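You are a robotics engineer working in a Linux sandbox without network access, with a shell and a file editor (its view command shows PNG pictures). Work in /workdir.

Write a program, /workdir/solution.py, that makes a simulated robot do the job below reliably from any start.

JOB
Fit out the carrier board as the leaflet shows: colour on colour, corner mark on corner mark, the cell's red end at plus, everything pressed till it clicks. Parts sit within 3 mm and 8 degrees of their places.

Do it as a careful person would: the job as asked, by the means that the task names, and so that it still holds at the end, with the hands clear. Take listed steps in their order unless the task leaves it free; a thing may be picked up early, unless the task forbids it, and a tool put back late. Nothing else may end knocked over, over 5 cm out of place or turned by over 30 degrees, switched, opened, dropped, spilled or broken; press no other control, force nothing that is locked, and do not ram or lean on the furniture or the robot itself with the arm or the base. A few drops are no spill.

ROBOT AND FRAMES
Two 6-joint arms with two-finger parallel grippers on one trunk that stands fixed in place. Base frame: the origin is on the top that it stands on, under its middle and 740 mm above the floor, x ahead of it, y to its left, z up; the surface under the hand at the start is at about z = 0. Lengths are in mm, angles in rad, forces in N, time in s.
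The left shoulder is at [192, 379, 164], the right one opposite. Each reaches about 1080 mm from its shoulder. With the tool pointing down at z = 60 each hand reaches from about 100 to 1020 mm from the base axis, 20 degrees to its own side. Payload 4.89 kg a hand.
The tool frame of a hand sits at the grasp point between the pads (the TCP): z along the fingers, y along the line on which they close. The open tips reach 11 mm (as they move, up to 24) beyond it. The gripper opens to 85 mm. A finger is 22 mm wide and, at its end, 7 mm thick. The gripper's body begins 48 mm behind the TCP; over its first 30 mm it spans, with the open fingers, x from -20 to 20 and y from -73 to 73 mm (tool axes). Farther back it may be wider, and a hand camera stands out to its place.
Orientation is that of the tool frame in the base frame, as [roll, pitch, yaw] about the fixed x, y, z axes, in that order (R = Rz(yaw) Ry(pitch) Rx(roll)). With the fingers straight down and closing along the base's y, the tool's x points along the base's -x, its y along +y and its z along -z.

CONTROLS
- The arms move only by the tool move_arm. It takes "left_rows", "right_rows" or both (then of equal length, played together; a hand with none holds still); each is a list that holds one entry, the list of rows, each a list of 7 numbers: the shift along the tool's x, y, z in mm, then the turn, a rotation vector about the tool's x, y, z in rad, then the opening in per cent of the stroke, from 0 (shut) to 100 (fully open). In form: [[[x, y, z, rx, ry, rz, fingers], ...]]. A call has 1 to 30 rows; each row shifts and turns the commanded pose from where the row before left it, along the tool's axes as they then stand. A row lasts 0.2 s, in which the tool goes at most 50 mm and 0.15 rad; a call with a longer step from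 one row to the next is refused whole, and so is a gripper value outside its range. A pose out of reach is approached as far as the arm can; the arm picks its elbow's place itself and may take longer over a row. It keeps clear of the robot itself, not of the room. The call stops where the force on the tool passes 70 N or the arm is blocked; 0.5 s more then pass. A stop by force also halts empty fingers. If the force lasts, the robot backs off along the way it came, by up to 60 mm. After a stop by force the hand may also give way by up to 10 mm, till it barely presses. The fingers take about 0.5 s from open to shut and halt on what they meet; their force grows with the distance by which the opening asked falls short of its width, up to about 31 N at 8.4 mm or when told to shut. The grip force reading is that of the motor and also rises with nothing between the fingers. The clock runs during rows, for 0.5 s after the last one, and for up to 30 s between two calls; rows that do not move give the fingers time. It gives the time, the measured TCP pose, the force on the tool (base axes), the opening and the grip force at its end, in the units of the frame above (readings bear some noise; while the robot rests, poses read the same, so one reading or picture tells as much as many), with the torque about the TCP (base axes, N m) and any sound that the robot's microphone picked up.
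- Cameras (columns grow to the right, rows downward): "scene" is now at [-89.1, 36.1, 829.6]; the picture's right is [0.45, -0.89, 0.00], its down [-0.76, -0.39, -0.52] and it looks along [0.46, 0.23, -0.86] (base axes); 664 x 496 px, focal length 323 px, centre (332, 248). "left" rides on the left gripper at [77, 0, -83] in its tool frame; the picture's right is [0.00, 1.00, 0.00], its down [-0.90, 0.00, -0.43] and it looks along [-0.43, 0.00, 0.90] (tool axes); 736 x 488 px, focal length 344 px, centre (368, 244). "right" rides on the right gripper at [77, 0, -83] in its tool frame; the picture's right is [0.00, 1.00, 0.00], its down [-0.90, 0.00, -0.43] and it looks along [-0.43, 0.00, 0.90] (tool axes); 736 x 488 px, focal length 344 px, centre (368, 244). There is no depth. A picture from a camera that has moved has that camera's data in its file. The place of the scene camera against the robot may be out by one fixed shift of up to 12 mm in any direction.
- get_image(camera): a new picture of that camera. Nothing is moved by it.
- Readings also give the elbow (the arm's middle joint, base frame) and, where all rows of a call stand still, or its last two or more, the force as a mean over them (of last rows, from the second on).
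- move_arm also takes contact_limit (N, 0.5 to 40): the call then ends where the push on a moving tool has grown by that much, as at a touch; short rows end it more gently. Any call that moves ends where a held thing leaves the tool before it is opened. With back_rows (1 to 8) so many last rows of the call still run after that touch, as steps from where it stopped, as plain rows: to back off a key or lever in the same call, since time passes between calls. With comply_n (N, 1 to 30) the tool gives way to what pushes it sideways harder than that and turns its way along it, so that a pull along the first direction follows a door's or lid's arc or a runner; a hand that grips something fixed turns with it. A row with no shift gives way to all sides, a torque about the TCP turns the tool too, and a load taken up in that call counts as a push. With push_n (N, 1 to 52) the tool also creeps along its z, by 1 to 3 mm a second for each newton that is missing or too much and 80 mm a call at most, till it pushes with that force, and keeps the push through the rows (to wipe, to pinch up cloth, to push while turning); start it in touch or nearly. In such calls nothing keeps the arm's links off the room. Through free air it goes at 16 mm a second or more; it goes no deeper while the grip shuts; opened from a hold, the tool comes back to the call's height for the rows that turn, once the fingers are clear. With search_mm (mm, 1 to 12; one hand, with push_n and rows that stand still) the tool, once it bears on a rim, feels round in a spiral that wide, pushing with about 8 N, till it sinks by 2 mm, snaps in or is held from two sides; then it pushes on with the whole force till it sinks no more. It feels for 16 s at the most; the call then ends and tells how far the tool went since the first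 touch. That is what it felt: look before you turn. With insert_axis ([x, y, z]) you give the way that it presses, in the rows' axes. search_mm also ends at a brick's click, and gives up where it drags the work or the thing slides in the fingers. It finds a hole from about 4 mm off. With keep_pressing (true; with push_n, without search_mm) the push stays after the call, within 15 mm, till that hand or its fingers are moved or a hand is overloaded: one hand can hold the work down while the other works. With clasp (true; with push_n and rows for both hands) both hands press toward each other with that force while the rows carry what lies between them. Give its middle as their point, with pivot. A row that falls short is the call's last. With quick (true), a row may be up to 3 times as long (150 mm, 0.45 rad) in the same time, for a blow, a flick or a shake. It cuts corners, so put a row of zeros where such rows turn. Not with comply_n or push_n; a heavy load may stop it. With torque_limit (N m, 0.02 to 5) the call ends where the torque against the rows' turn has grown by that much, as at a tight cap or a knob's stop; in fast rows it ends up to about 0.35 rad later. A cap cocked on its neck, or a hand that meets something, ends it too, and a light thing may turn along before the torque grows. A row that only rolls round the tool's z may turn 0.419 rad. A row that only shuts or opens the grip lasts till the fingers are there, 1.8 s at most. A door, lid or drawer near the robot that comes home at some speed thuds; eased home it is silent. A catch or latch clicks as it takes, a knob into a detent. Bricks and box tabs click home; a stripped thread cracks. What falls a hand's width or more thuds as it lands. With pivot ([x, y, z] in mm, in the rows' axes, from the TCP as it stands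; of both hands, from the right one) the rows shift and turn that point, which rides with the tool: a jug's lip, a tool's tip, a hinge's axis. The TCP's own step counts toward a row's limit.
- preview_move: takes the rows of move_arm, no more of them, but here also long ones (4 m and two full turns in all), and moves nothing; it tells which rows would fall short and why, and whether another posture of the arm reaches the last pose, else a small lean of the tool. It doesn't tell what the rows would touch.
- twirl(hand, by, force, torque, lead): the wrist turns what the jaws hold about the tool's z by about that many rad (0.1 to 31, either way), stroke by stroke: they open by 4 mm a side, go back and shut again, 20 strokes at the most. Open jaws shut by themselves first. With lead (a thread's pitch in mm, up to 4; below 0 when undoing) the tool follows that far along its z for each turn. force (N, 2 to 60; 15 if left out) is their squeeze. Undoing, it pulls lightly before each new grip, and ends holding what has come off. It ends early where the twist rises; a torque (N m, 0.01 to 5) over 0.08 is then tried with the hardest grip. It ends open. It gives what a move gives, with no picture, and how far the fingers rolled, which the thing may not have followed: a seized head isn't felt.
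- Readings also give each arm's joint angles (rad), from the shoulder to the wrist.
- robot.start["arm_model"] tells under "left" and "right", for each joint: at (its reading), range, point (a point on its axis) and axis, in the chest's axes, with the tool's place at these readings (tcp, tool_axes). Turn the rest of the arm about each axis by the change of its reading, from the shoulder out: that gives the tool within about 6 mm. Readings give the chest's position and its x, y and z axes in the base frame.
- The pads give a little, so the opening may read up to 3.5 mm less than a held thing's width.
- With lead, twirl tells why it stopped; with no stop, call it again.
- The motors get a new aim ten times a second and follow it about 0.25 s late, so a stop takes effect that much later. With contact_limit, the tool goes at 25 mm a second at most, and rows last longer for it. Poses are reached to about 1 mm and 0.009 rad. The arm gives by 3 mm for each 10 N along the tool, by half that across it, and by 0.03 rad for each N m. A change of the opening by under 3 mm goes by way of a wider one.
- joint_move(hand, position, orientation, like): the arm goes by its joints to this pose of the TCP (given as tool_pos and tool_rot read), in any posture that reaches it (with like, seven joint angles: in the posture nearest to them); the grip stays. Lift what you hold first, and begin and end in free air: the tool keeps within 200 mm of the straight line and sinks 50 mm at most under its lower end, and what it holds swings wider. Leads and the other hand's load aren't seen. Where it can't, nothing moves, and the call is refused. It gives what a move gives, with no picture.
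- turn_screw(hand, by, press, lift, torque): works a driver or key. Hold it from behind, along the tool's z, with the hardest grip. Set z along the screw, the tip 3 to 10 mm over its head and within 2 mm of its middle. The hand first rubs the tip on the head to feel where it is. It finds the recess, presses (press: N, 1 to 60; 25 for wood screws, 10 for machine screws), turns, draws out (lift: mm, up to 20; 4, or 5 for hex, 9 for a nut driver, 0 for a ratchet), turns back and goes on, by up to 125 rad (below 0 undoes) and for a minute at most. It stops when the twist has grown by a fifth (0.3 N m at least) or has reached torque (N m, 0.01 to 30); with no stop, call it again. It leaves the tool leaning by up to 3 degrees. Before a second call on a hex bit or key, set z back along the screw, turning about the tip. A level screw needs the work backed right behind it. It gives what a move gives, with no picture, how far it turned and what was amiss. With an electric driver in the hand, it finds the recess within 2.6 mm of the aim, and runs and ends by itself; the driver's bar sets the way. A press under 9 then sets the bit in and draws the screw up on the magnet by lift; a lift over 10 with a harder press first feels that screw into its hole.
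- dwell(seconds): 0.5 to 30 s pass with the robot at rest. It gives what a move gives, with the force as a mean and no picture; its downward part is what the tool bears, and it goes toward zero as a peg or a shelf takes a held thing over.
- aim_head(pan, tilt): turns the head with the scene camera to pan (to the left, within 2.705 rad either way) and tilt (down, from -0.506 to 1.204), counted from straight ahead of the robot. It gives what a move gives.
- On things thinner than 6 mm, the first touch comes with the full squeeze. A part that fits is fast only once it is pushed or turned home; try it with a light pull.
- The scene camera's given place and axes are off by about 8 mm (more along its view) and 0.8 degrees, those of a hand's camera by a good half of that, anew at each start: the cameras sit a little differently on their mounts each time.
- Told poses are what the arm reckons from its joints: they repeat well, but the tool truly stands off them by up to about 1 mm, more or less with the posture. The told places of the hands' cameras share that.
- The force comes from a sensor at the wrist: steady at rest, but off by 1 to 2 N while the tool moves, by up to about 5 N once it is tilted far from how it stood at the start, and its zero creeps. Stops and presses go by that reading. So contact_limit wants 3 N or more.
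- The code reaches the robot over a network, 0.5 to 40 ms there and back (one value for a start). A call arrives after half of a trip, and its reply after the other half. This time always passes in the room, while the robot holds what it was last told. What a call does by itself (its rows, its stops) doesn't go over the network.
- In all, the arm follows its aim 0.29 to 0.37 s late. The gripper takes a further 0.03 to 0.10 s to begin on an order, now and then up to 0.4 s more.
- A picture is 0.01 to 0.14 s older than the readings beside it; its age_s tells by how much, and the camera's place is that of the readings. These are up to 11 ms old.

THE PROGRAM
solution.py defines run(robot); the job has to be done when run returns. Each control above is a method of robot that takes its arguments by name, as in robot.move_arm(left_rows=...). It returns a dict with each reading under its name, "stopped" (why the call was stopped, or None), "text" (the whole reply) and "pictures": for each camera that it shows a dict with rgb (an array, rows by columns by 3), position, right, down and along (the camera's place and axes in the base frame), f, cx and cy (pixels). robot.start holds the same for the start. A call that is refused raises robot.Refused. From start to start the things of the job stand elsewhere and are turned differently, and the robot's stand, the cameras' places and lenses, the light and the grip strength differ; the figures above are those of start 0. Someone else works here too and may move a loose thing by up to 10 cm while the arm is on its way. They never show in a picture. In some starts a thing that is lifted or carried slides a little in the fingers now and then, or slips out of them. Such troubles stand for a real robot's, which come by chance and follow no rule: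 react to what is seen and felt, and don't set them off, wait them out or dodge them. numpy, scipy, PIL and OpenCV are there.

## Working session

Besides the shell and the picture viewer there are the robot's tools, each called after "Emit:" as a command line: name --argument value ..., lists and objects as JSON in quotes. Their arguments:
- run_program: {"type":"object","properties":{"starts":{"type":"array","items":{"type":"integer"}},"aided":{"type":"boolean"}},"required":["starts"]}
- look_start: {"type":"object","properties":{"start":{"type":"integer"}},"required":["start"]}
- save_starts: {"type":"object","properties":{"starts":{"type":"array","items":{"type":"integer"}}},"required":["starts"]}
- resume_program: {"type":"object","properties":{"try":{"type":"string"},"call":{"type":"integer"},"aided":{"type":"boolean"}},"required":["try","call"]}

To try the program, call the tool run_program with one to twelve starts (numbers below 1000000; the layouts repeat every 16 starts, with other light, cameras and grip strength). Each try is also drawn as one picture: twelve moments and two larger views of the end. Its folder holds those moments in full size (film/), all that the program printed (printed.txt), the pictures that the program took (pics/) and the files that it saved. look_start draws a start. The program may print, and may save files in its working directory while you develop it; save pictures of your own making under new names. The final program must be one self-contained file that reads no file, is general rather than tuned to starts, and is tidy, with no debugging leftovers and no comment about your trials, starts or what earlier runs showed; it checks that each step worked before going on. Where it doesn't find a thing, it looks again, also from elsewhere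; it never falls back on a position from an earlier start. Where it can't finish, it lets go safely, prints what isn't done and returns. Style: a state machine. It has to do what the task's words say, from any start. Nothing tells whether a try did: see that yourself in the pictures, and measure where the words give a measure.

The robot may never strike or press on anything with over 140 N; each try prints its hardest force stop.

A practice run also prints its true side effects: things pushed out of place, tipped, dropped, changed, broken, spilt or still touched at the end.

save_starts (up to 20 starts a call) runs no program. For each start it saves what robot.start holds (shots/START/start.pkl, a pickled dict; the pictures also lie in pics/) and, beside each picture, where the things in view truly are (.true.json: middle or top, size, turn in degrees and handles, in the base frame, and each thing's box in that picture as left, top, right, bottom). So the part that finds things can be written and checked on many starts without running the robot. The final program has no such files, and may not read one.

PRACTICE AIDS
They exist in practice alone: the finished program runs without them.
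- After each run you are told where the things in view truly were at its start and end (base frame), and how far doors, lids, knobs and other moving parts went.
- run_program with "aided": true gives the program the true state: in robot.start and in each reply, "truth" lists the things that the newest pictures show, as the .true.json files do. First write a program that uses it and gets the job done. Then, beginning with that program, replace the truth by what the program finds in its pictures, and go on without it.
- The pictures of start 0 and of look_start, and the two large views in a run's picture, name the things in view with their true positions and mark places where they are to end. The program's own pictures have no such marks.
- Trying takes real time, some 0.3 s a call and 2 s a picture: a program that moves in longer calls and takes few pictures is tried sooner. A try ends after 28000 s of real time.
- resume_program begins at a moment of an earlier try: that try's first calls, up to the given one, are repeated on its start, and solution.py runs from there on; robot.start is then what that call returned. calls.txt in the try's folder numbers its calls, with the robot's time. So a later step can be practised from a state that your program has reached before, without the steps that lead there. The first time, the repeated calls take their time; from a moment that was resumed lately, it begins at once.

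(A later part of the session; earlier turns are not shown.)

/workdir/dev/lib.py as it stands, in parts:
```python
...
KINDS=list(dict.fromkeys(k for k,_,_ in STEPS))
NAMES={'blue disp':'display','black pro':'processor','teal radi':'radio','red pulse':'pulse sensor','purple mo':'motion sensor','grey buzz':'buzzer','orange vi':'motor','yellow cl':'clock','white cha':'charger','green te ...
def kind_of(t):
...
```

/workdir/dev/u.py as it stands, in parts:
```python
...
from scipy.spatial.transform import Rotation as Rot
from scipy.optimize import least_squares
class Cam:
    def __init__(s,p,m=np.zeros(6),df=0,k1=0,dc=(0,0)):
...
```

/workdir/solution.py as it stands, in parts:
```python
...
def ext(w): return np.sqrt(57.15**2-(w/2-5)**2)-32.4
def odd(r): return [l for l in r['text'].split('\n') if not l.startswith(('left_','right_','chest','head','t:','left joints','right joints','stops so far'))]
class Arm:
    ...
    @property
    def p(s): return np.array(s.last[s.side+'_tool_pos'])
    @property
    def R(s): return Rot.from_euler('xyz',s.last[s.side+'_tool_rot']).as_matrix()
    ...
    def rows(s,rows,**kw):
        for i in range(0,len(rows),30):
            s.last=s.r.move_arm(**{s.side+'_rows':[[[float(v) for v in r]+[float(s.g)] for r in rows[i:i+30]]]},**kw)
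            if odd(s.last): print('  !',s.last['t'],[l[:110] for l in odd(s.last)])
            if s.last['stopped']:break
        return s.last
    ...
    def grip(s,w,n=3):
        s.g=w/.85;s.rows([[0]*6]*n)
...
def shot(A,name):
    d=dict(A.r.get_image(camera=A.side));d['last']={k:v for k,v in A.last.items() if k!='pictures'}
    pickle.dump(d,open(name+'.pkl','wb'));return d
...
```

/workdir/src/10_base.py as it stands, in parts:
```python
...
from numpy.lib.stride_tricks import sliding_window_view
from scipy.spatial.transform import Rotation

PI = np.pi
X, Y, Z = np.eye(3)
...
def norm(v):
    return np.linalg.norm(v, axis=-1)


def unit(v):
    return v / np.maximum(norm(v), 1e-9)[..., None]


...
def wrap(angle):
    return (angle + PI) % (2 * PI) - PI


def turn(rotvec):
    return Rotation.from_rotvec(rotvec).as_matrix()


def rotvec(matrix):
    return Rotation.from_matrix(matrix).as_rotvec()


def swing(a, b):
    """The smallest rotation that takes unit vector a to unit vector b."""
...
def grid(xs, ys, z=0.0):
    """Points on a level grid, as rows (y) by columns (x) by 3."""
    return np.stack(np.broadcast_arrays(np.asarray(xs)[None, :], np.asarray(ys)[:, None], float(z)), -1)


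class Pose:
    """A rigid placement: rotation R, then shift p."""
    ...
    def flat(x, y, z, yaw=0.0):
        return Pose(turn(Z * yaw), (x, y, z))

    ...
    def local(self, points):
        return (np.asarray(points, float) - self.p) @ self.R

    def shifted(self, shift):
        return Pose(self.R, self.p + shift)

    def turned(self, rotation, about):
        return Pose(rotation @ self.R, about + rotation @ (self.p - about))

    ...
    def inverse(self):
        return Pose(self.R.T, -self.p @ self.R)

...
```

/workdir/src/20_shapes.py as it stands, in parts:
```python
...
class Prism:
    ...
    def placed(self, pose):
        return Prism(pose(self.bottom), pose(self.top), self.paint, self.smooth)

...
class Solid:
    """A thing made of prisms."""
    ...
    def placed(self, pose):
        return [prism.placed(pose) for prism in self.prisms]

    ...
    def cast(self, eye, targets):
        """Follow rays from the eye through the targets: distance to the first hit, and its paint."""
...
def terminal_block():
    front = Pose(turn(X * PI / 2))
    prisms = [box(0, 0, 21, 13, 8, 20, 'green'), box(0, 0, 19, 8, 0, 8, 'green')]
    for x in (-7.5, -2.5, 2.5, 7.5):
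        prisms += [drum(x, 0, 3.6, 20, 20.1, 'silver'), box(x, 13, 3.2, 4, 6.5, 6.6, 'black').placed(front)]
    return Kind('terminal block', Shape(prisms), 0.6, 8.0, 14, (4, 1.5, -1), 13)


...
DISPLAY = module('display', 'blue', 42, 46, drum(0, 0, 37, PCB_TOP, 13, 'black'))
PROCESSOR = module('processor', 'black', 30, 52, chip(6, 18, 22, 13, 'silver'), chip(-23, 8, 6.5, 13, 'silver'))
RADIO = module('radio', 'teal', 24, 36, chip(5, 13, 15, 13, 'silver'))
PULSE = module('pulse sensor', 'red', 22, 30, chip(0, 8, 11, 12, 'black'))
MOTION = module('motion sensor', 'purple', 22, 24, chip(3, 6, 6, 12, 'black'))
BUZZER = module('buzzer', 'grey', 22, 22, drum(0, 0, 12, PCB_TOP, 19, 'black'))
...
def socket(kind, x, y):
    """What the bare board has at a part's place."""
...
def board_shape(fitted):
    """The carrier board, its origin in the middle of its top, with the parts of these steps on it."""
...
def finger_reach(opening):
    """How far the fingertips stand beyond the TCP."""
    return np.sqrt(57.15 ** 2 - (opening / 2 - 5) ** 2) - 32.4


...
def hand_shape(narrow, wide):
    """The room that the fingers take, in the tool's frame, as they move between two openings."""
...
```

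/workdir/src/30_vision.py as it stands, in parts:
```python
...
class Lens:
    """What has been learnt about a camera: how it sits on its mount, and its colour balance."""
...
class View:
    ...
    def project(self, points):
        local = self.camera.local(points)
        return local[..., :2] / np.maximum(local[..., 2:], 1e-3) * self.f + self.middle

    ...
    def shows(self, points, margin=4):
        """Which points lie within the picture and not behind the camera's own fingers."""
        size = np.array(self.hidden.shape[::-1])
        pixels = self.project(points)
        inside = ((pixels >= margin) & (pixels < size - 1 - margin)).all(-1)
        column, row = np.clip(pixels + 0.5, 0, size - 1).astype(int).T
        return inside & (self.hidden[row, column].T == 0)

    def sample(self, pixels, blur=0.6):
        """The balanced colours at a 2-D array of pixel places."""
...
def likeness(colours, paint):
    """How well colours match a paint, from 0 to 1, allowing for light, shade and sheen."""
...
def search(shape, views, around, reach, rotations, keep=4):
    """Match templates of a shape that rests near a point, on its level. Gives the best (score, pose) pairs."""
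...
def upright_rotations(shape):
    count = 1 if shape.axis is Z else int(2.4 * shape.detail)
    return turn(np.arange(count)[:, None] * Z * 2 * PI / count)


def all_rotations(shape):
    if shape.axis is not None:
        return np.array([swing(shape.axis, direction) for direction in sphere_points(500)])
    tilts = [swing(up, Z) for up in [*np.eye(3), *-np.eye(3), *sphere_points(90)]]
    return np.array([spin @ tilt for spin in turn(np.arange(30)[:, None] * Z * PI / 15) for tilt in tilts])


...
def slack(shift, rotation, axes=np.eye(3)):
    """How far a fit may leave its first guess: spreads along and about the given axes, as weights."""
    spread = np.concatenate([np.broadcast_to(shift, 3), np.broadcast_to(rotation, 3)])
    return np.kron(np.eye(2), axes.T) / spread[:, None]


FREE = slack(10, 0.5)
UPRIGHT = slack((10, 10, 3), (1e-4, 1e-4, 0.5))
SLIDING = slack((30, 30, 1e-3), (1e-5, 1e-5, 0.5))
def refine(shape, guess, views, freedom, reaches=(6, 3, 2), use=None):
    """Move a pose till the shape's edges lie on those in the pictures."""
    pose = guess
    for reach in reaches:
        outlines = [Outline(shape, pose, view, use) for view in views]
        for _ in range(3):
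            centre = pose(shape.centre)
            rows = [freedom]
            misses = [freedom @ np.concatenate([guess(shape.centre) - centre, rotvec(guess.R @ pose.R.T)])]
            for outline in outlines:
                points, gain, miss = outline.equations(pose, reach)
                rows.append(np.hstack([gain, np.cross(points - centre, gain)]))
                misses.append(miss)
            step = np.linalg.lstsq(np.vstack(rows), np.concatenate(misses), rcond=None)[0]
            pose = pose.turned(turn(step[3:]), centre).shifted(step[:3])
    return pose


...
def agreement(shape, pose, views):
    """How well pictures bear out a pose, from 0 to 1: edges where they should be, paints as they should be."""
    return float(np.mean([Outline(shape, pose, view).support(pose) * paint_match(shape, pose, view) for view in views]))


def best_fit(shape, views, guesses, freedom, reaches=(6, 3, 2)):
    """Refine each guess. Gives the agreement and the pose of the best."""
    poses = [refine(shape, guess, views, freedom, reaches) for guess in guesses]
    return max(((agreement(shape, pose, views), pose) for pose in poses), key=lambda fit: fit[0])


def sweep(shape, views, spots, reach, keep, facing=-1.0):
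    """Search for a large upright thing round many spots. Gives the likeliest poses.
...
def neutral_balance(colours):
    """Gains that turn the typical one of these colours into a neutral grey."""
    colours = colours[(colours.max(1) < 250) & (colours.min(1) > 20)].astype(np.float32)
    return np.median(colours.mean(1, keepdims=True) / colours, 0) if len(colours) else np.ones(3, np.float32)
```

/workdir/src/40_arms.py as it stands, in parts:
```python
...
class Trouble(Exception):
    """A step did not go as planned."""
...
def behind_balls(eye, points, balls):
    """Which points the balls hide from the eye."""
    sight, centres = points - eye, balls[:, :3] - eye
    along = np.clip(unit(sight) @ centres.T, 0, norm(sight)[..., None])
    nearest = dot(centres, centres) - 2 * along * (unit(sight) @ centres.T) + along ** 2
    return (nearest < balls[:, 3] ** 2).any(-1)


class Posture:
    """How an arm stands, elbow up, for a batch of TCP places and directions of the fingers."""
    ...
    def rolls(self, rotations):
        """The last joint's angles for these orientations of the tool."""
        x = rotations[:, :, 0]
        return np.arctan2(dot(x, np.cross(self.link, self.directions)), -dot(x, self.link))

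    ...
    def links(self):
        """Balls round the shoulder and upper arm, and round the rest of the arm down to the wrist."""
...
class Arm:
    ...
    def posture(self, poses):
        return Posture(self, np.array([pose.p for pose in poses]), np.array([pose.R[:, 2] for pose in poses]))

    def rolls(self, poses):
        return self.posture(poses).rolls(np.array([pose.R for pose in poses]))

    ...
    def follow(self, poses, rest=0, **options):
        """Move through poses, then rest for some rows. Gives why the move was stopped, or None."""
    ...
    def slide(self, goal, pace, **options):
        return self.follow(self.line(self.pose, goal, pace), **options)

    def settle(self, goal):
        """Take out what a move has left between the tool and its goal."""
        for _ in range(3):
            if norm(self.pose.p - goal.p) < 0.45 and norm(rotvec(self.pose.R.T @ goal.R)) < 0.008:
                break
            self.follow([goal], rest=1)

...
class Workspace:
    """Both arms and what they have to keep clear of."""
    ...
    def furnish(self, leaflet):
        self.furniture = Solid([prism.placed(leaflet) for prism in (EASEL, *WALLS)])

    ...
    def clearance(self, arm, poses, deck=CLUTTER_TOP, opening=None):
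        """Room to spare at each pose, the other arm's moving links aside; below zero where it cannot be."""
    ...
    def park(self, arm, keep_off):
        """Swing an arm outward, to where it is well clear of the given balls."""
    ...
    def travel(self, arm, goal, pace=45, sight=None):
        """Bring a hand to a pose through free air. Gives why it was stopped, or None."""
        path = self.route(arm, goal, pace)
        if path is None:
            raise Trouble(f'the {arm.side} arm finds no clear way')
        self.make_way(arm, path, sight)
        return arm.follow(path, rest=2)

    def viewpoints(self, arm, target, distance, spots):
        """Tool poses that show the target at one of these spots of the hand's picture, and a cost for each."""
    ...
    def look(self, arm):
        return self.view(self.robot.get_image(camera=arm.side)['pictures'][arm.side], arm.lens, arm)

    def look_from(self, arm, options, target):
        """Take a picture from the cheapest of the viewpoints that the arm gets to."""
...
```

View /workdir/pics/a.png

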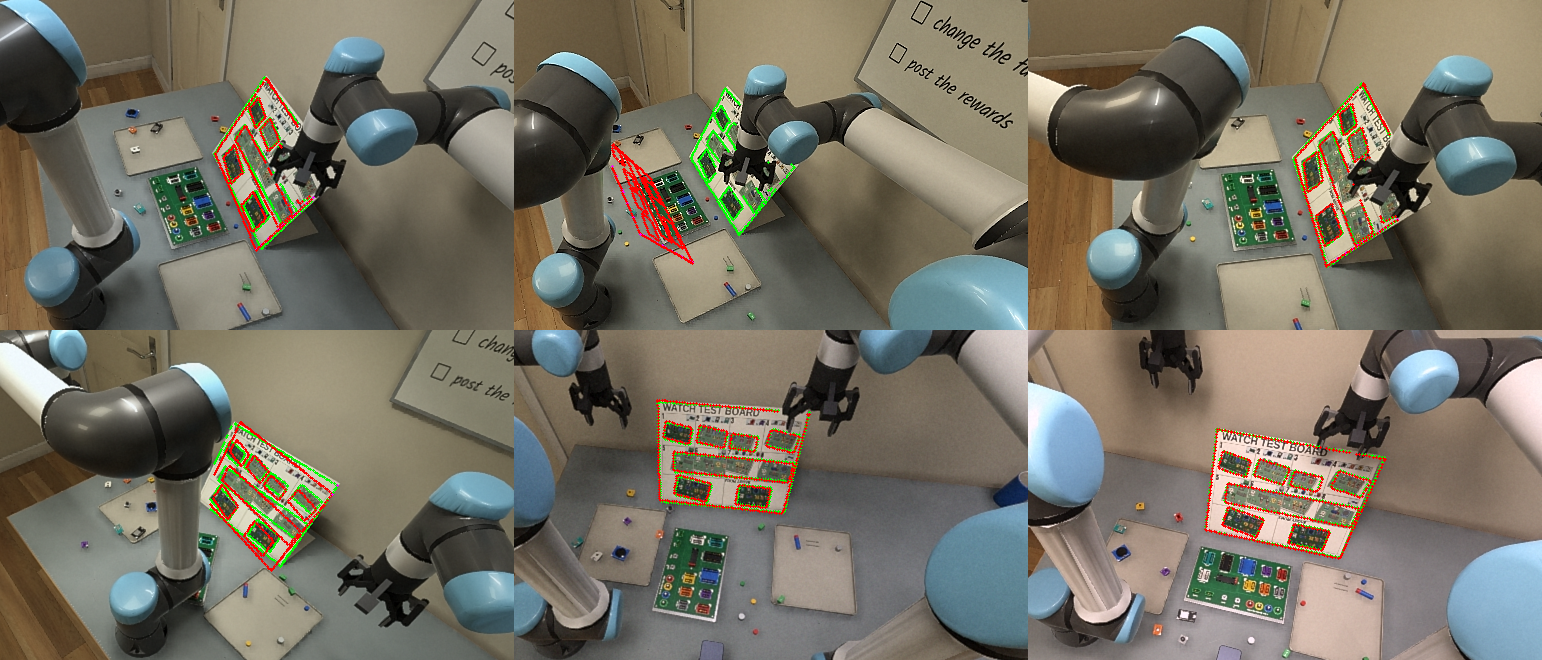

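```bash
cd /workdir/src && cat > 50_table.py <<'E'
# ---------------------------------------------------------------------------------------------
# What is known about the table
# ---------------------------------------------------------------------------------------------

SURE = 0.4      # the agreement from which a sighting is believed


@dataclass(eq=False)
class Sighting:
    kind: Kind
    pose: Pose
    score: float

    @property
    def centre(self):
        return self.pose(self.kind.shape.centre)


class Table:
    """Where the leaflet, the board, the trays and the loose parts were last seen."""

    def __init__(self):
        self.leaflet = None
        self.board = None
        self.trays = []
        self.sightings = []
        self.fitted = []
        self.board_shape = board_shape(self.fitted)

    def mark_fitted(self, step):
        self.fitted.append(step)
        self.board_shape = board_shape(self.fitted)

    def wanted(self):
        return list(dict.fromkeys(step[0] for step in STEPS if step not in self.fitted))

    def over_board(self, points, margin=0):
        return (abs(self.board.local(points))[..., :2] < self.board_shape.high[:2] + margin).all(-1)

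    def floor_at(self, point):
        if self.over_board(point):
            return BOARD_TOP
        in_tray = any((abs(tray.local(point))[:2] < TRAY.high[:2]).all() for tray in self.trays)
        return TRAY_FLOOR if in_tray else 0.0

    def on_floor(self, point):
        return np.array([point[0], point[1], self.floor_at(point)])

    def surroundings(self, point, radius=90, apart=None):
        """Everything solid near a point, as one Solid; without the sighting apart."""
        prisms = [EASEL.placed(self.leaflet)]
        if self.over_board(point, radius):
            prisms += self.board_shape.placed(self.board)
        for tray in self.trays:
            prisms += TRAY.placed(tray)
        for sighting in self.sightings:
            if sighting is not apart and sighting.score > 0.8 * SURE:
                prisms += sighting.kind.shape.placed(sighting.pose)
        near = [prism for prism in prisms if (prism.normals @ point - prism.offsets).max() < radius]
        return Solid([box(0, 0, 5000, 5000, -50, 0, 'grey'), *near])

    def open_ground(self, view, points):
        """Which points a view shows that are neither under the board nor behind the leaflet or the wall."""
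        eye = view.camera.p
        screens = Solid([prism.placed(self.leaflet) for prism in (EASEL, *WALLS)]
                        + [box(0, 0, 290, 186, 0, BOARD_TOP, 'resist').placed(self.board)])
        return view.shows(points) & (screens.cast(eye, points)[0] > norm(points - eye))

    def specks(self, view, around, radius):
        """Spots near a point that stand out from the plain ground about them."""
        span = np.arange(-radius, radius + 1, 2.0)
        plane = grid(around[0] + span, around[1] + span, 10)
        colours = view.sample(view.project(plane), 1.0)
        ground = cv2.medianBlur(np.clip(colours, 0, 255).astype(np.uint8), 41).astype(np.float32)
        sight = plane - view.camera.p
        usable = self.open_ground(view, plane) & (norm(sight[..., :2]) < -1.4 * sight[..., 2])
        odd = cv2.GaussianBlur(norm(colours - ground) / (norm(ground) + 30) * usable, (0, 0), 1.8)
        peaks = (odd >= cv2.dilate(odd, np.ones((13, 13), np.uint8))) & (odd > 0.07) & usable
        return plane[peaks][np.argsort(-odd[peaks])][:45]

    def scan(self, view, around, radius, kinds=None, tumbled=False):
        """Note the loose parts that a view shows near a point."""
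        span = np.linspace(-1, 1, 21)
        for speck in self.specks(view, around, radius):
            for kind in kinds or self.wanted():
                shape = kind.shape
                colours = view.sample(view.project(speck + grid(span, span) * shape.radius))
                if likeness(colours, shape.paint[0]).mean() < (0.01 if tumbled else 0.08):
                    continue
                rotations = all_rotations(shape) if tumbled else upright_rotations(shape)
                hits = search(shape, [view], self.on_floor(speck), 0.6 * shape.radius + 7, rotations, 2)
                if hits[0][0] > 0.6:
                    score, pose = best_fit(shape, [view], [pose for _, pose in hits], RESTING, (3, 2))
                    self.note(Sighting(kind, pose, score))

    def note(self, new):
        """Keep a sighting, unless a better one explains the same spot."""
        def rivals(old):
            gap = norm((old.centre - new.centre)[:2])
            return gap < max(old.kind.shape.radius, new.kind.shape.radius) * 0.6

        if new.score > 0.5 * SURE:
            same = [old for old in self.sightings if old.kind is new.kind and rivals(old)]
            if all(old.score < new.score for old in same):
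                self.sightings = [old for old in self.sightings if old not in same] + [new]

    def forget(self, point, radius):
        self.sightings = [old for old in self.sightings if norm((old.centre - point)[:2]) > radius]


def identify(kind, views, around, reach):
    """Find how a part lies near a point, from two or more close views."""
    shape = kind.shape
    guesses = [pose for view in views[:2] for _, pose in search(shape, [view], around, reach, upright_rotations(shape), 3)]
    score, pose = best_fit(shape, views, guesses, FREE)
    if score < 1.3 * SURE:
        guesses = [pose for view in views[:2] for _, pose in search(shape, [view], around, reach, all_rotations(shape), 8)]
        score, pose = best_fit(shape, views, [pose, *guesses], FREE, (9, 6, 3, 2))
    if pose.tilt < 0.2:
        level = pose.turned(swing(pose.R[:, 2], Z), pose(shape.centre))
        level_score, level = best_fit(shape, views, [level], UPRIGHT, (3, 2))
        if pose.tilt < 0.05 or level_score > 0.96 * score:
            score, pose = level_score, level
    return Sighting(kind, pose, score)


def calibrate(shape, views, board):
    """Learn a hand camera's mount and colour balance from views of the board. Gives the board's pose."""
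    lens = views[0].lens
    corners = grid([-130, 130], [-80, 80]).reshape(-1, 3)

    def unpack(values):
        return Pose(turn(values[3:6]), values[:3]), Pose.flat(*values[6:8], BOARD_TOP, values[8])

    def misses(values):
        mount, place = unpack(values)
        return np.ravel([(view.told @ mount)(points) - place(corners) for view, points in zip(views, seen)])

    for reaches in ((16, 9, 5, 3, 2), (3, 2)):
        seen = [view.camera.local(refine(shape, board, [view], slack(10, 0.02), reaches)(corners)) for view in views]
        start = np.concatenate([lens.mount.p, rotvec(lens.mount.R), board.p[:2], [board.yaw]])
        lens.mount, board = unpack(least_squares(misses, start, loss='cauchy', x_scale='jac').x)
    marks = board([prism.top.mean(0) for prism in shape.prisms if len(prism.top) == 3])
    colours = np.vstack([view.sample(view.project(marks)[None], 0.3)[0][view.shows(marks)] for view in views])
    lens.balance = neutral_balance(colours / lens.balance)
    return board


# ---------------------------------------------------------------------------------------------
# Grasps
# ---------------------------------------------------------------------------------------------

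@dataclass
class Grasp:
    hand: Pose      # the tool in the part's frame
    width: float
    lean: float     # of the tool from the part's upright, about the line on which the fingers close
    cost: float


@dataclass
class Plan:
    arm: Arm
    grasp: Grasp
    pick: Pose      # the part as it lies
    opening: float  # of the fingers on their way to it
    goal: Pose      # the part as it is let go: on the board in the board's frame, else in the robot's
    direct: bool    # whether it goes on the board, or is only set down to be taken anew
    cost: float


@functools.lru_cache(maxsize=None)
def grasps(kind):
    """Ways to hold a part, the best first."""
    shape, found = kind.shape, []
    size = np.round(2 * shape.high)
    for quarter in (0,) if shape.axis is Z else (0, 2) if shape.axis is X else range(4):
        length, width = size[quarter % 2], size[1 - quarter % 2]
        offsets = [offset for offset in (0, 4, -4, 7.5, -7.5, 13, -13, 20, -20)
                   if abs(offset) <= (8 if shape.axis is Z else length / 2 + 3)]
        leans = np.radians([0, 12, -12, 22, -22, 40, -40, 65, -65, 90, -90, 115, -115])
        for lean, offset, depth in itertools.product(leans, offsets, kind.depths):
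            rotation = turn(Z * quarter * PI / 2) @ DOWN @ turn(Y * lean)
            hand = Pose(rotation, Z * kind.hold - rotation @ (offset, 0, finger_reach(width) - depth))
            cost = 3 * abs(lean) + 0.2 * abs(offset) + 0.5 * (kind.depths[0] - depth)
            found.append(Grasp(hand, width, lean, cost))
    return sorted(found, key=lambda grasp: grasp.cost)


def alike(shape, pose):
    """Poses that a round shape cannot be told apart in; for any other shape, just the one."""
    if shape.axis is None:
        return [pose]
    axis, centre = pose.R @ shape.axis, pose(shape.centre)
    level = np.cross(Z, axis)
    if norm(level) > 0.02:
        spin = np.arctan2(np.cross(pose.R[:, 1], level) @ axis, pose.R[:, 1] @ level)
        pose = pose.turned(turn(axis * spin), centre)
    spins = np.arange(24) * PI / 12 if shape.axis is Z else (0, 0.3, -0.3)
    return [pose.turned(turn(axis * spin), centre) for spin in spins]


def finger_room(solid, tool, width, opening):
    """The least gap between the fingers and the things about, as they close."""
    points = hand_shape(width, opening).points
    return solid.distance(tool(points[points[:, 2] > finger_reach(width) - 46])).min()


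def approach(tool):
    """The direction from which the fingers come: from above, along their pads."""
    return unit(Z - tool.R[:, 1] * tool.R[2, 1])


class Planner:
    """Chooses the arm and the grasp for a part, and where to let go of it."""

    def __init__(self, workspace, table):
        self.workspace, self.table = workspace, table

    def stances(self, arm, parts, grasp, solid, gaps, least):
        """For those poses of a part at which the arm can hold it so: (cost, wrist roll, pose, opening)."""
        parts = [part for part in parts if (part.R @ grasp.hand.R)[2, 2] < -0.33 and abs((part.R @ grasp.hand.R)[2, 1]) < 0.72]
        if not parts:
            return []
        tools = [part @ grasp.hand for part in parts]
        room = np.minimum(*(self.workspace.clearance(arm, [tool.shifted(approach(tool) * rise) for tool in tools],
                                                     -9, grasp.width + 2 * gaps[0]) for rise in (0, 50)))
        found = []
        for part, tool, spare, roll in zip(parts, tools, room, arm.rolls(tools)):
            if spare > 0:
                fits = [(min(finger_room(solid, tool, grasp.width, grasp.width + 2 * gap), gap - 1), gap) for gap in gaps]
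                fit, gap = max(fits)
                if fit > least:
                    cost = (1.5 * max(0, 2.5 - fit) + max(0, 25 - spare) / 12 + 2 * norm(tool.R[:2, 2])
                            + 2 * max(0, abs(roll) - 2.6))
                    found.append((cost, roll, part, grasp.width + 2 * gap))
        return found

    def picks(self, arm, sighting, grasp, solid, failures):
        found = self.stances(arm, alike(sighting.kind.shape, sighting.pose), grasp, solid, (4, 2.2), 0.3)
        for cost, roll, part, opening in found:
            tool = part @ grasp.hand
            tried = sum(norm(tool.p - old.p) < 12 and abs(tool.R[:, 1] @ old.R[:, 1]) > 0.85 for old in failures)
            yield cost + 2.5 * tried, roll, part, opening

    def direct(self, sighting, step, near_arm, failures):
        """The best plan that takes a part from where it lies to its place on the board, or None."""
        kind, x, y = step
        board, best = self.table.board, None
        site = board @ Pose.flat(x, y, max(kind.seat, kind.entry - 3.5))
        here = self.table.surroundings(sighting.centre, apart=sighting)
        there = self.table.surroundings(site.p, apart=sighting)
        for grasp, arm in itertools.product(grasps(kind), self.workspace.arms):
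            if grasp.cost > (best.cost if best else 5):
                break
            if abs(grasp.lean) > 0.5:
                continue
            picks = list(self.picks(arm, sighting, grasp, here, failures))
            seats = self.stances(arm, alike(kind.shape, site), grasp, there, (3.5,), 0) if picks else []
            for (pick_cost, pick_roll, part, opening), (seat_cost, seat_roll, seat, _) in itertools.product(picks, seats):
                cost = grasp.cost + pick_cost + 0.3 * seat_cost + 0.15 * abs(pick_roll - seat_roll) + (arm is not near_arm)
                if best is None or cost < best.cost:
                    best = Plan(arm, grasp, part, opening, Pose(board.R.T @ seat.R, (x, y, kind.seat)), True, cost)
        return best

    def free_spot(self, arm, sighting):
        """A clear piece of ground near a part that this arm reaches, and if it can be, the other one too."""
        table = self.table
        spots = table.leaflet(grid(np.arange(-500, 501, 20), np.arange(-560, -150, 20)).reshape(-1, 3))
        robot = np.vstack([MAST[:1]] + [each.pedestal[:1] for each in self.workspace.arms])
        room = np.minimum(table.surroundings(spots.mean(0), 1000).distance(spots + Z * 60),
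                          (norm(spots[:, None] - robot[:, :3]) - robot[:, 3]).min(1) - 60)
        standing = Solid([prism for prism in table.surroundings(spots.mean(0), 1000, sighting).prisms
                          if max(prism.top[:, 2].max(), prism.bottom[:, 2].max()) > TRAY_FLOOR + 1])
        room = np.minimum(room, standing.distance(spots + Z * 6))
        strain = [np.maximum(0, abs(norm((spots - each.shoulder)[:, :2]) - 560) - 230)
                  for each in (arm, self.workspace.other(arm))]
        cost = 40 * np.maximum(0, 55 - room) + 20 * strain[0] + 5 * strain[1] + norm(spots - sighting.centre)
        return table.on_floor(spots[cost.argmin()])

    def set_down(self, arm, kind, grasp, spot, solid):
        """Stances in which to leave a held part at a spot, as nearly upright as the hand allows."""
        for tilt in np.linspace(0, grasp.lean, 7):
            rotation = turn(grasp.hand.R[:, 1] * -tilt)
            low = Z * (kind.shape.points @ rotation[2]).min() + rotation @ kind.shape.centre * (1, 1, 0)
            parts = [Pose.flat(*spot + Z * 0.5, step * PI / 6) @ Pose(rotation, -low) for step in range(12)]
            found = self.stances(arm, parts, grasp, solid, (3.5,), 0.3)
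            if found:
                return [(cost + 12 * max(0, abs(tilt) - 0.2), roll, part) for cost, roll, part, _ in found]
        return []

    def roundabout(self, sighting, failures):
        """The best plan that only moves a part to free ground, and rights it as far as it can, or None."""
        kind, best = sighting.kind, None
        here = self.table.surroundings(sighting.centre, apart=sighting)
        for arm in self.workspace.arms:
            spot = self.free_spot(arm, sighting)
            there = self.table.surroundings(spot, apart=sighting)
            for grasp in grasps(kind):
                base = grasp.cost - 3 * abs(grasp.lean)
                if best and base > best.cost:
                    continue
                picks = [pick for pick in self.picks(arm, sighting, grasp, here, failures) if not best or base + pick[0] < best.cost]
                rests = self.set_down(arm, kind, grasp, spot, there) if picks else []
                for (pick_cost, pick_roll, part, opening), (rest_cost, rest_roll, rest) in itertools.product(picks, rests):
                    cost = base + pick_cost + rest_cost + 0.15 * abs(pick_roll - rest_roll)
                    if best is None or cost < best.cost:
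                        best = Plan(arm, grasp, part, opening, rest, False, cost)
        return best

    def thumb(self, step, near_arm):
        """An arm and a tool pose with the shut fingertips on top of a part that is home."""
        kind, x, y = step
        top = self.table.board @ Pose.flat(x, y, kind.seat + kind.shape.high[2])
        solid, options = self.table.surroundings(top.p), []
        for lean, arm in itertools.product(np.radians([0, 12, -12, 22, -22]), self.workspace.arms):
            rotation = DOWN @ turn(Y * lean)
            grasp = Grasp(Pose(rotation, -rotation @ (-11 * np.sign(lean), 0, finger_reach(0))), 0, lean, 0)
            tops = [top @ Pose.flat(0, 0, 0, quarter * PI / 4) for quarter in range(8)]
            for cost, roll, part, _ in self.stances(arm, tops, grasp, solid, (3.5,), 0):
                cost += 0.5 * abs(roll - arm.rolls([arm.pose])[0]) + 2 * (arm is not near_arm) + 4 * abs(lean)
                options.append((cost, arm, part @ grasp.hand))
        if not options:
            raise Trouble(f'no hand can press on the {kind.name}')
        return min(options, key=lambda option: option[0])[1:]


E
cat > 60_job.py <<'E'
# ---------------------------------------------------------------------------------------------
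# The job, as a state machine: each state is a method that gives the next one
# ---------------------------------------------------------------------------------------------

ATTEMPTS = 10           # looks at a part, each followed by a try to fit it, before it is given up
SQUEEZE = 5.0           # how much less than a part's width the fingers are asked for while carrying
CARRY_LEVEL = 48.0      # of a carried part's lowest point
MIDDLE, SIDES = [(0, -0.28)], [(-0.33, -0.15), (0.33, -0.15)]       # spots in a hand's picture


class Job:
    def __init__(self, robot):
        self.robot = robot
        self.workspace = Workspace(robot)
        self.table = Table()
        self.planner = Planner(self.workspace, self.table)
        self.waiting = list(STEPS)
        self.arm = self.workspace.arms[0]
        self.step = self.kind = self.sighting = self.plan = self.last_seen = None
        self.held = None        # the held part in the tool's frame
        self.home = None        # the part's place, as the working hand sees it from close by
        self.attempts, self.failures, self.clicked = 0, [], False
        self.hunt = iter(())

    def run(self):
        state = self.find_leaflet
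        while state:
            try:
                state = state()
            except (Trouble, self.robot.Refused) as trouble:
                print(f'{state.__name__}: {trouble}')
                state = None if state == self.finish else self.recover if self.step and state != self.recover else self.finish
        for kind, x, y in STEPS:
            if (kind, x, y) not in self.table.fitted:
                print(f'Not done: the {kind.name} is not in its place.')

    # Getting to know the table

    def find_leaflet(self):
        """The leaflet, and the wall behind it, have to be known before an arm swings about."""
        picture = self.robot.start['pictures']['scene']
        for _ in range(4):
            view = self.workspace.view(picture, Lens())
            ground = grid(np.arange(80, 400, 10), np.arange(-600, 600, 10))
            view.lens.balance = neutral_balance(view.sample(view.project(ground))[view.shows(ground)])
            spots = grid(np.arange(0, 1250, 140), np.arange(-1190, 1200, 140)).reshape(-1, 3)
            in_frame = (abs(view.project(spots) - view.middle) < view.middle).all(1)
            spots = spots[in_frame & (abs(norm(spots) - 800) < 500)]
            score, pose = best_fit(LEAFLET, [view], sweep(LEAFLET, [view], spots, 80, 8, 0.2), SLIDING, (6, 4, 2))
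            if score > 0.32:
                self.table.leaflet = pose
                self.workspace.furnish(pose)
                return self.find_board
            for arm in self.workspace.arms:
                east, north, _ = arm.pose.p - arm.shoulder
                inward = min(1.2, 0.35 - arm.sign * np.arctan2(north, east))
                place = arm.shoulder + (330 * np.cos(inward), -330 * np.sin(inward) * arm.sign, 240)
                arm.slide(arm.pose.shifted(Z * (place[2] - arm.pose.p[2])), 40)
                arm.slide(Pose(Posture(arm, place[None], -Z[None]).rotations(np.zeros(1))[0], place), 40)
            picture = self.robot.get_image(camera='scene')['pictures']['scene']
        raise Trouble('the leaflet is not to be seen')

    def cells(self, half_width, depth, spacing):
        """Points that cover the free table in front of the leaflet."""
        cells = self.table.leaflet(grid(np.arange(-half_width, half_width + 1, spacing),
                                        np.arange(-depth, depth - 640, spacing), 8).reshape(-1, 3))
        feet = np.vstack([MAST[:1]] + [arm.pedestal[:1] for arm in self.workspace.arms])
        clear = (norm(cells[:, None] - feet[:, :3]) - feet[:, 3]).min(1)
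        return cells[(clear > 25) & (self.workspace.furniture.distance(cells) > 8)]

    def cover(self, cells, distance, enough):
        """Take pictures from above, one by one, till no more than enough of the cells are unseen."""
        while len(cells) > enough:
            options = []
            for target, arm in itertools.product(cells[::len(cells) // 14 + 1], self.workspace.arms):
                for cost, pose in self.workspace.viewpoints(arm, target, distance, MIDDLE)[::2]:
                    camera = pose @ CAMERA_IN_TOOL
                    right, down, depth = camera.local(cells).T
                    seen = (abs(right) < 0.95 * depth) & (abs(down / depth + 0.28) < 0.37) & (depth < 1.15 * distance)
                    seen &= ~behind_balls(camera.p, cells, np.vstack([MAST, arm.posture([pose]).links()[0][0]]))
                    options.append((seen.sum() / (4 + cost), arm, pose, target))
            if not options:
                return
            _, arm, pose, target = max(options, key=lambda option: option[0])
            cells = cells[norm(cells - target) > 1]
            try:
                view = self.workspace.look_from(arm, [(0, pose)], target)
            except Trouble:
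                continue
            cells = cells[~(view.shows(cells, 14) & (view.camera.local(cells)[:, 2] < 1.2 * distance))]
            yield view, target

    def find_board(self):
        """Look the table over from above, and find the board in those pictures."""
        shape, self.overview = self.table.board_shape, []
        for half_width, depth, distance in ((620, 600, 370), (800, 720, 450)):
            cells = self.cells(half_width, depth, 35)
            self.overview += self.cover(cells, distance, len(cells) // 16)
            views = [view for view, _ in self.overview]
            green = np.max([likeness(view.sample(view.project(cells + Z * 10)[None], 3)[0], shape.paint[0])
                            * view.shows(cells) for view in views], 0)
            amount = (norm(cells[:, None] - cells) < 110) @ green
            spot = cells[amount.argmax()] * (1, 1, 0)
            near = cells[norm(cells - spot) < 150]
            views = sorted(views, key=lambda view: -view.shows(near).sum())[:1]
            guesses = [pose for _, pose in search(shape, views, spot, 90, upright_rotations(shape), 3)]
            score, pose = best_fit(shape, views, guesses, slack((30, 30, 6), (0.01, 0.01, 0.2)), (9, 5, 3, 2))
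            if score > 0.25:
                self.table.board = Pose.flat(*pose.p[:2], BOARD_TOP, pose.yaw)
                return self.learn_cameras
        raise Trouble('the board is not to be seen')

    def learn_cameras(self):
        """Show the board to each hand's camera from all round, to learn how that camera sits."""
        table = self.table
        for arm in self.workspace.arms:
            views = []
            for distance in (260, 190, 260, 190):
                options = [(0.3 * cost + 4 * max([pose.R[:, 1] @ view.camera.R[:, 0] for view in views], default=0), pose)
                           for cost, pose in self.workspace.viewpoints(arm, table.board.p, distance, SIDES)]
                views.append(self.workspace.look_from(arm, options, table.board.p))
            table.board = calibrate(table.board_shape, views, table.board)
            if agreement(table.board_shape, table.board, views) < 0.3:
                raise Trouble(f"the {arm.side} camera's pictures of the board do not agree")
        return self.map_table

    def map_table(self):
        """With the cameras known, place the leaflet, the trays and the parts in the first pictures."""
        table, views = self.table, [view for view, _ in self.overview]
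        table.leaflet = refine(LEAFLET, table.leaflet, views, slack((12, 12, 1e-3), (1e-5, 1e-5, 0.02)), (18, 9, 5, 3))
        self.workspace.furnish(table.leaflet)
        for side in (-1, 1):
            guesses = search(TRAY, views, table.leaflet((side * 340, -300, 0)), 220, upright_rotations(TRAY), 3)
            table.trays.append(best_fit(TRAY, views, [pose for _, pose in guesses], SLIDING, (7, 4, 2))[1])
        for view, target in self.overview:
            table.scan(view, target, 420)
        return self.next_step

    # Finding a part

    def next_step(self):
        self.step = self.waiting.pop(0) if self.waiting else None
        if self.step is None:
            return self.finish
        self.kind, self.attempts, self.failures, self.last_seen = self.step[0], 0, [], None
        self.hunt = self.further_views()
        return self.find_part

    def further_views(self):
        """Look for the part near where it was, then ever wider. Yields after each picture."""
        if self.last_seen is not None:
            cells = self.cells(800, 780, 25)
            for view, target in self.cover(cells[norm(cells - self.last_seen) < 135], 290, 2):
                self.table.scan(view, target, 300)
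                yield
                self.table.scan(view, self.last_seen, 150, [self.kind], tumbled=True)
                yield
        for distance, tumbled in ((360, False), (300, True)):
            for view, target in self.cover(self.cells(760, 720, 35), distance, 6):
                self.table.scan(view, target, 400, [self.kind] if tumbled else None, tumbled)
                yield

    def find_part(self):
        """Choose the likeliest sighting of the part; without one, look again."""
        if self.attempts >= ATTEMPTS:
            print(f'The {self.kind.name} is given up.')
            return self.next_step
        sightings = [sighting for sighting in self.table.sightings if sighting.kind is self.kind]
        if sightings:
            self.sighting = max(sightings, key=lambda sighting: sighting.score)
            return self.inspect
        if next(self.hunt, 'no more') == 'no more':
            print(f'The {self.kind.name} is not to be found.')
            return self.next_step
        return self.find_part

    def close_views(self, target, side):
        """Two close pictures of a spot from different directions, one of them from along side or against it."""
        options = {arm: self.workspace.viewpoints(arm, target, 175, SIDES) for arm in self.workspace.arms}
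        self.arm = min(options, key=lambda arm: min([cost for cost, _ in options[arm]], default=np.inf)
                       + abs(norm((target - arm.shoulder)[:2]) - 480) / 150)
        first = self.workspace.look_from(self.arm, options[self.arm], target)
        sight, rated = unit(first.camera.p - target), []
        for cost, pose in self.workspace.viewpoints(self.arm, target, 175, SIDES):
            other = unit(pose(CAMERA_IN_TOOL.p) - target)
            slant = max(abs(sight @ side), abs(other @ side))
            rated.append((cost + 10 * max(0, 0.55 - norm(other - sight)) + 10 * max(0, 0.3 - slant), pose))
        return [first, self.workspace.look_from(self.arm, rated, target)]

    def inspect(self):
        """Measure the part and what lies about it from close by."""
        table, centre = self.table, self.sighting.centre
        believed = self.sighting.score > SURE
        self.attempts += 1 if believed else 0.25
        table.sightings = [sighting for sighting in table.sightings if sighting is not self.sighting]
        views = self.close_views(centre, self.sighting.pose.R[:, 1])
        self.sighting = identify(self.kind, views, table.on_floor(centre), 16)
        if self.sighting.score < SURE:
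            if believed:
                self.last_seen, self.hunt = centre, self.further_views()
            return self.find_part
        self.last_seen = centre = self.sighting.centre
        table.forget(centre, 50)
        for view in views:
            table.scan(view, centre, 76)
        table.forget(centre, 0.5 * min(self.kind.shape.high[:2] - self.kind.shape.low[:2]) + 5)
        table.sightings = [sighting for sighting in table.sightings
                           if self.kind.shape.distance(self.sighting.pose.local(sighting.centre)) > 4] + [self.sighting]
        table.trays = [refine(TRAY, tray, views, slack((3, 3, 1e-3), (1e-5, 1e-5, 0.01)),
                              use=lambda points: norm(points - centre) < 120) for tray in table.trays]
        return self.choose_grasp

    # Moving a part

    def choose_grasp(self):
        self.plan = (self.planner.direct(self.sighting, self.step, self.arm, self.failures)
                     or self.planner.roundabout(self.sighting, self.failures))
        if self.plan is None:
            raise Trouble(f'the fingers cannot get at the {self.kind.name}')
        self.arm = self.plan.arm
        return self.pick

    def pick(self):
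        """Hover, see that the part is still there, go down gently and close the fingers."""
        arm, plan, shape = self.arm, self.plan, self.kind.shape
        tool = plan.pick @ plan.grasp.hand
        way = approach(tool)
        arm.opening = plan.opening
        self.failures.append(tool)
        if self.workspace.travel(arm, tool.shifted(way * 45)):
            raise Trouble('the hand did not get above the part')
        view = self.workspace.look(arm)
        if view.shows(self.sighting.centre[None], 30)[0]:
            score, part = best_fit(shape, [view], [plan.pick], slack((2, 2, 0.1), (1e-3, 1e-3, 0.02)), (5, 3, 2))
            if score < 0.45 * self.sighting.score:
                self.failures.pop()
                return self.find_part
            tool = part @ plan.grasp.hand
        arm.slide(tool.shifted(way * 22), 12, rest=1)
        arm.settle(tool.shifted(way * 22))
        if arm.slide(tool, 2.5, contact_limit=5):
            raise Trouble('the fingers met something on their way down')
        arm.settle(tool)
        arm.grip(plan.grasp.width - SQUEEZE)
        if abs(arm.width - plan.grasp.width) > 1.6:
            gripped = arm.width
            arm.grip(plan.opening)
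            raise Trouble(f'the fingers closed to {gripped:.1f} mm on a part of {plan.grasp.width:.0f} mm')
        self.held = plan.grasp.hand.inverse.shifted((tool.p - arm.pose.p) @ tool.R * (1, 0, 1))
        arm.load = self.held(list(itertools.product(*zip(shape.low, shape.high))))
        return self.carry

    def holding(self):
        return self.held is not None and abs(self.arm.width - self.plan.grasp.width) < 2.5

    def raised(self, tool):
        """The tool pose above this one at which the held part clears everything on the table."""
        return tool.shifted(Z * max(0, CARRY_LEVEL - tool(self.arm.load)[:, 2].min()))

    def carry(self):
        """Lift the part and take it, low and slowly, to above its goal."""
        arm, plan = self.arm, self.plan
        goal = self.table.board @ plan.goal if plan.direct else plan.goal
        for _ in range(3):
            stopped = (arm.slide(self.raised(arm.pose), 8)
                       or self.workspace.travel(arm, self.raised(goal @ self.held.inverse), 22))
            if stopped:
                arm.grip(arm.opening)
            if not self.holding():
                return self.slipped
            if not stopped:
                self.failures.pop()
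                return self.align if plan.direct else self.put_down
        raise Trouble(f'carrying was stopped: {stopped}')

    def slipped(self):
        """The part has left the fingers: look for it below them."""
        print(f'The {self.kind.name} slipped out of the fingers.')
        part = self.arm.pose @ self.held
        self.let_go()
        return self.look_for_it_near(part)

    def look_for_it_near(self, part):
        centre = part(self.kind.shape.centre)
        self.last_seen, self.hunt = self.table.on_floor(centre), self.further_views()
        self.table.sightings = [sighting for sighting in self.table.sightings if sighting is not self.sighting]
        self.table.sightings.append(Sighting(self.kind, part.shifted(self.last_seen + Z * 8 - centre), 1))
        return self.find_part

    def let_go(self, rise=45):
        """Open the fingers a little and draw them up."""
        arm = self.arm
        arm.grip(self.plan.grasp.width + 6)
        self.held, arm.load = None, np.zeros((0, 3))
        arm.slide(arm.pose.shifted(approach(arm.pose) * rise), 12, rest=2)

    def put_down(self):
        """Lower the held part till it touches, and leave it there."""
        arm = self.arm
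        lowest = arm.pose(self.held(self.kind.shape.points))[:, 2].min()
        drop = lowest - self.table.floor_at(arm.pose(self.held.p))
        if arm.slide(arm.pose.shifted(-Z * drop), 2, contact_limit=4):
            arm.slide(arm.pose.shifted(Z), 2)
        part = arm.pose @ self.held
        self.let_go()
        return self.look_for_it_near(part)

    # Fitting a part

    def see_board(self, view):
        """Measure the board near the part's place, as this hand sees it from where it is."""
        table, site = self.table, self.table.board((*self.step[1:], 0))
        board = refine(table.board_shape, table.board, [view], slack((4, 4, 1), (0.002, 0.002, 0.02)), (8, 4, 2),
                       lambda points: norm(points - site) < 130)
        if agreement(table.board_shape, board, [view]) < 0.25:
            raise Trouble('the board is not where it was')
        table.board = Pose.flat(*board.p[:2], BOARD_TOP, board.yaw)
        return table.board.shifted(board((*self.step[1:], 0)) - table.board((*self.step[1:], 0)))

    def align(self):
        """See the board and the held part in one picture, and bring the part to just above its socket."""
        arm, kind = self.arm, self.kind
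        view = self.workspace.look(arm)
        self.home = self.see_board(view) @ self.plan.goal
        freedom = slack((2, 0.2, 0.6), (0.01, 0.04, 0.005), arm.pose.R)
        score, part = best_fit(kind.shape, [view], [arm.pose @ self.held], freedom)
        self.held = arm.pose.inverse @ part
        tool = self.home.shifted(Z * (kind.entry - kind.seat + 3)) @ self.held.inverse
        stopped = arm.slide(tool, 3, contact_limit=5)
        if not self.holding():
            return self.slipped
        if not stopped:
            arm.settle(tool)
        return self.insert

    def push(self, force, level):
        """Press down in small steps, giving way sideways, till a click, a force or a level of the TCP."""
        arm, zero, sunk = self.arm, self.arm.force, 0.0
        arm.clicked = False
        while not arm.clicked and sunk < 45:
            load = arm.force - zero
            if load[2] > force or arm.pose.p[2] < level:
                break
            aside = np.clip(0.08 * load * (abs(load) > 1 + 0.2 * load[2]), -0.5, 0.5) * (1, 1, 0)
            sunk += 1.5
            if arm.follow([arm.pose.shifted(aside - Z * 1.5)]):
                break
        load = (arm.force - zero)[2]
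        depth = arm.pose.p[2]
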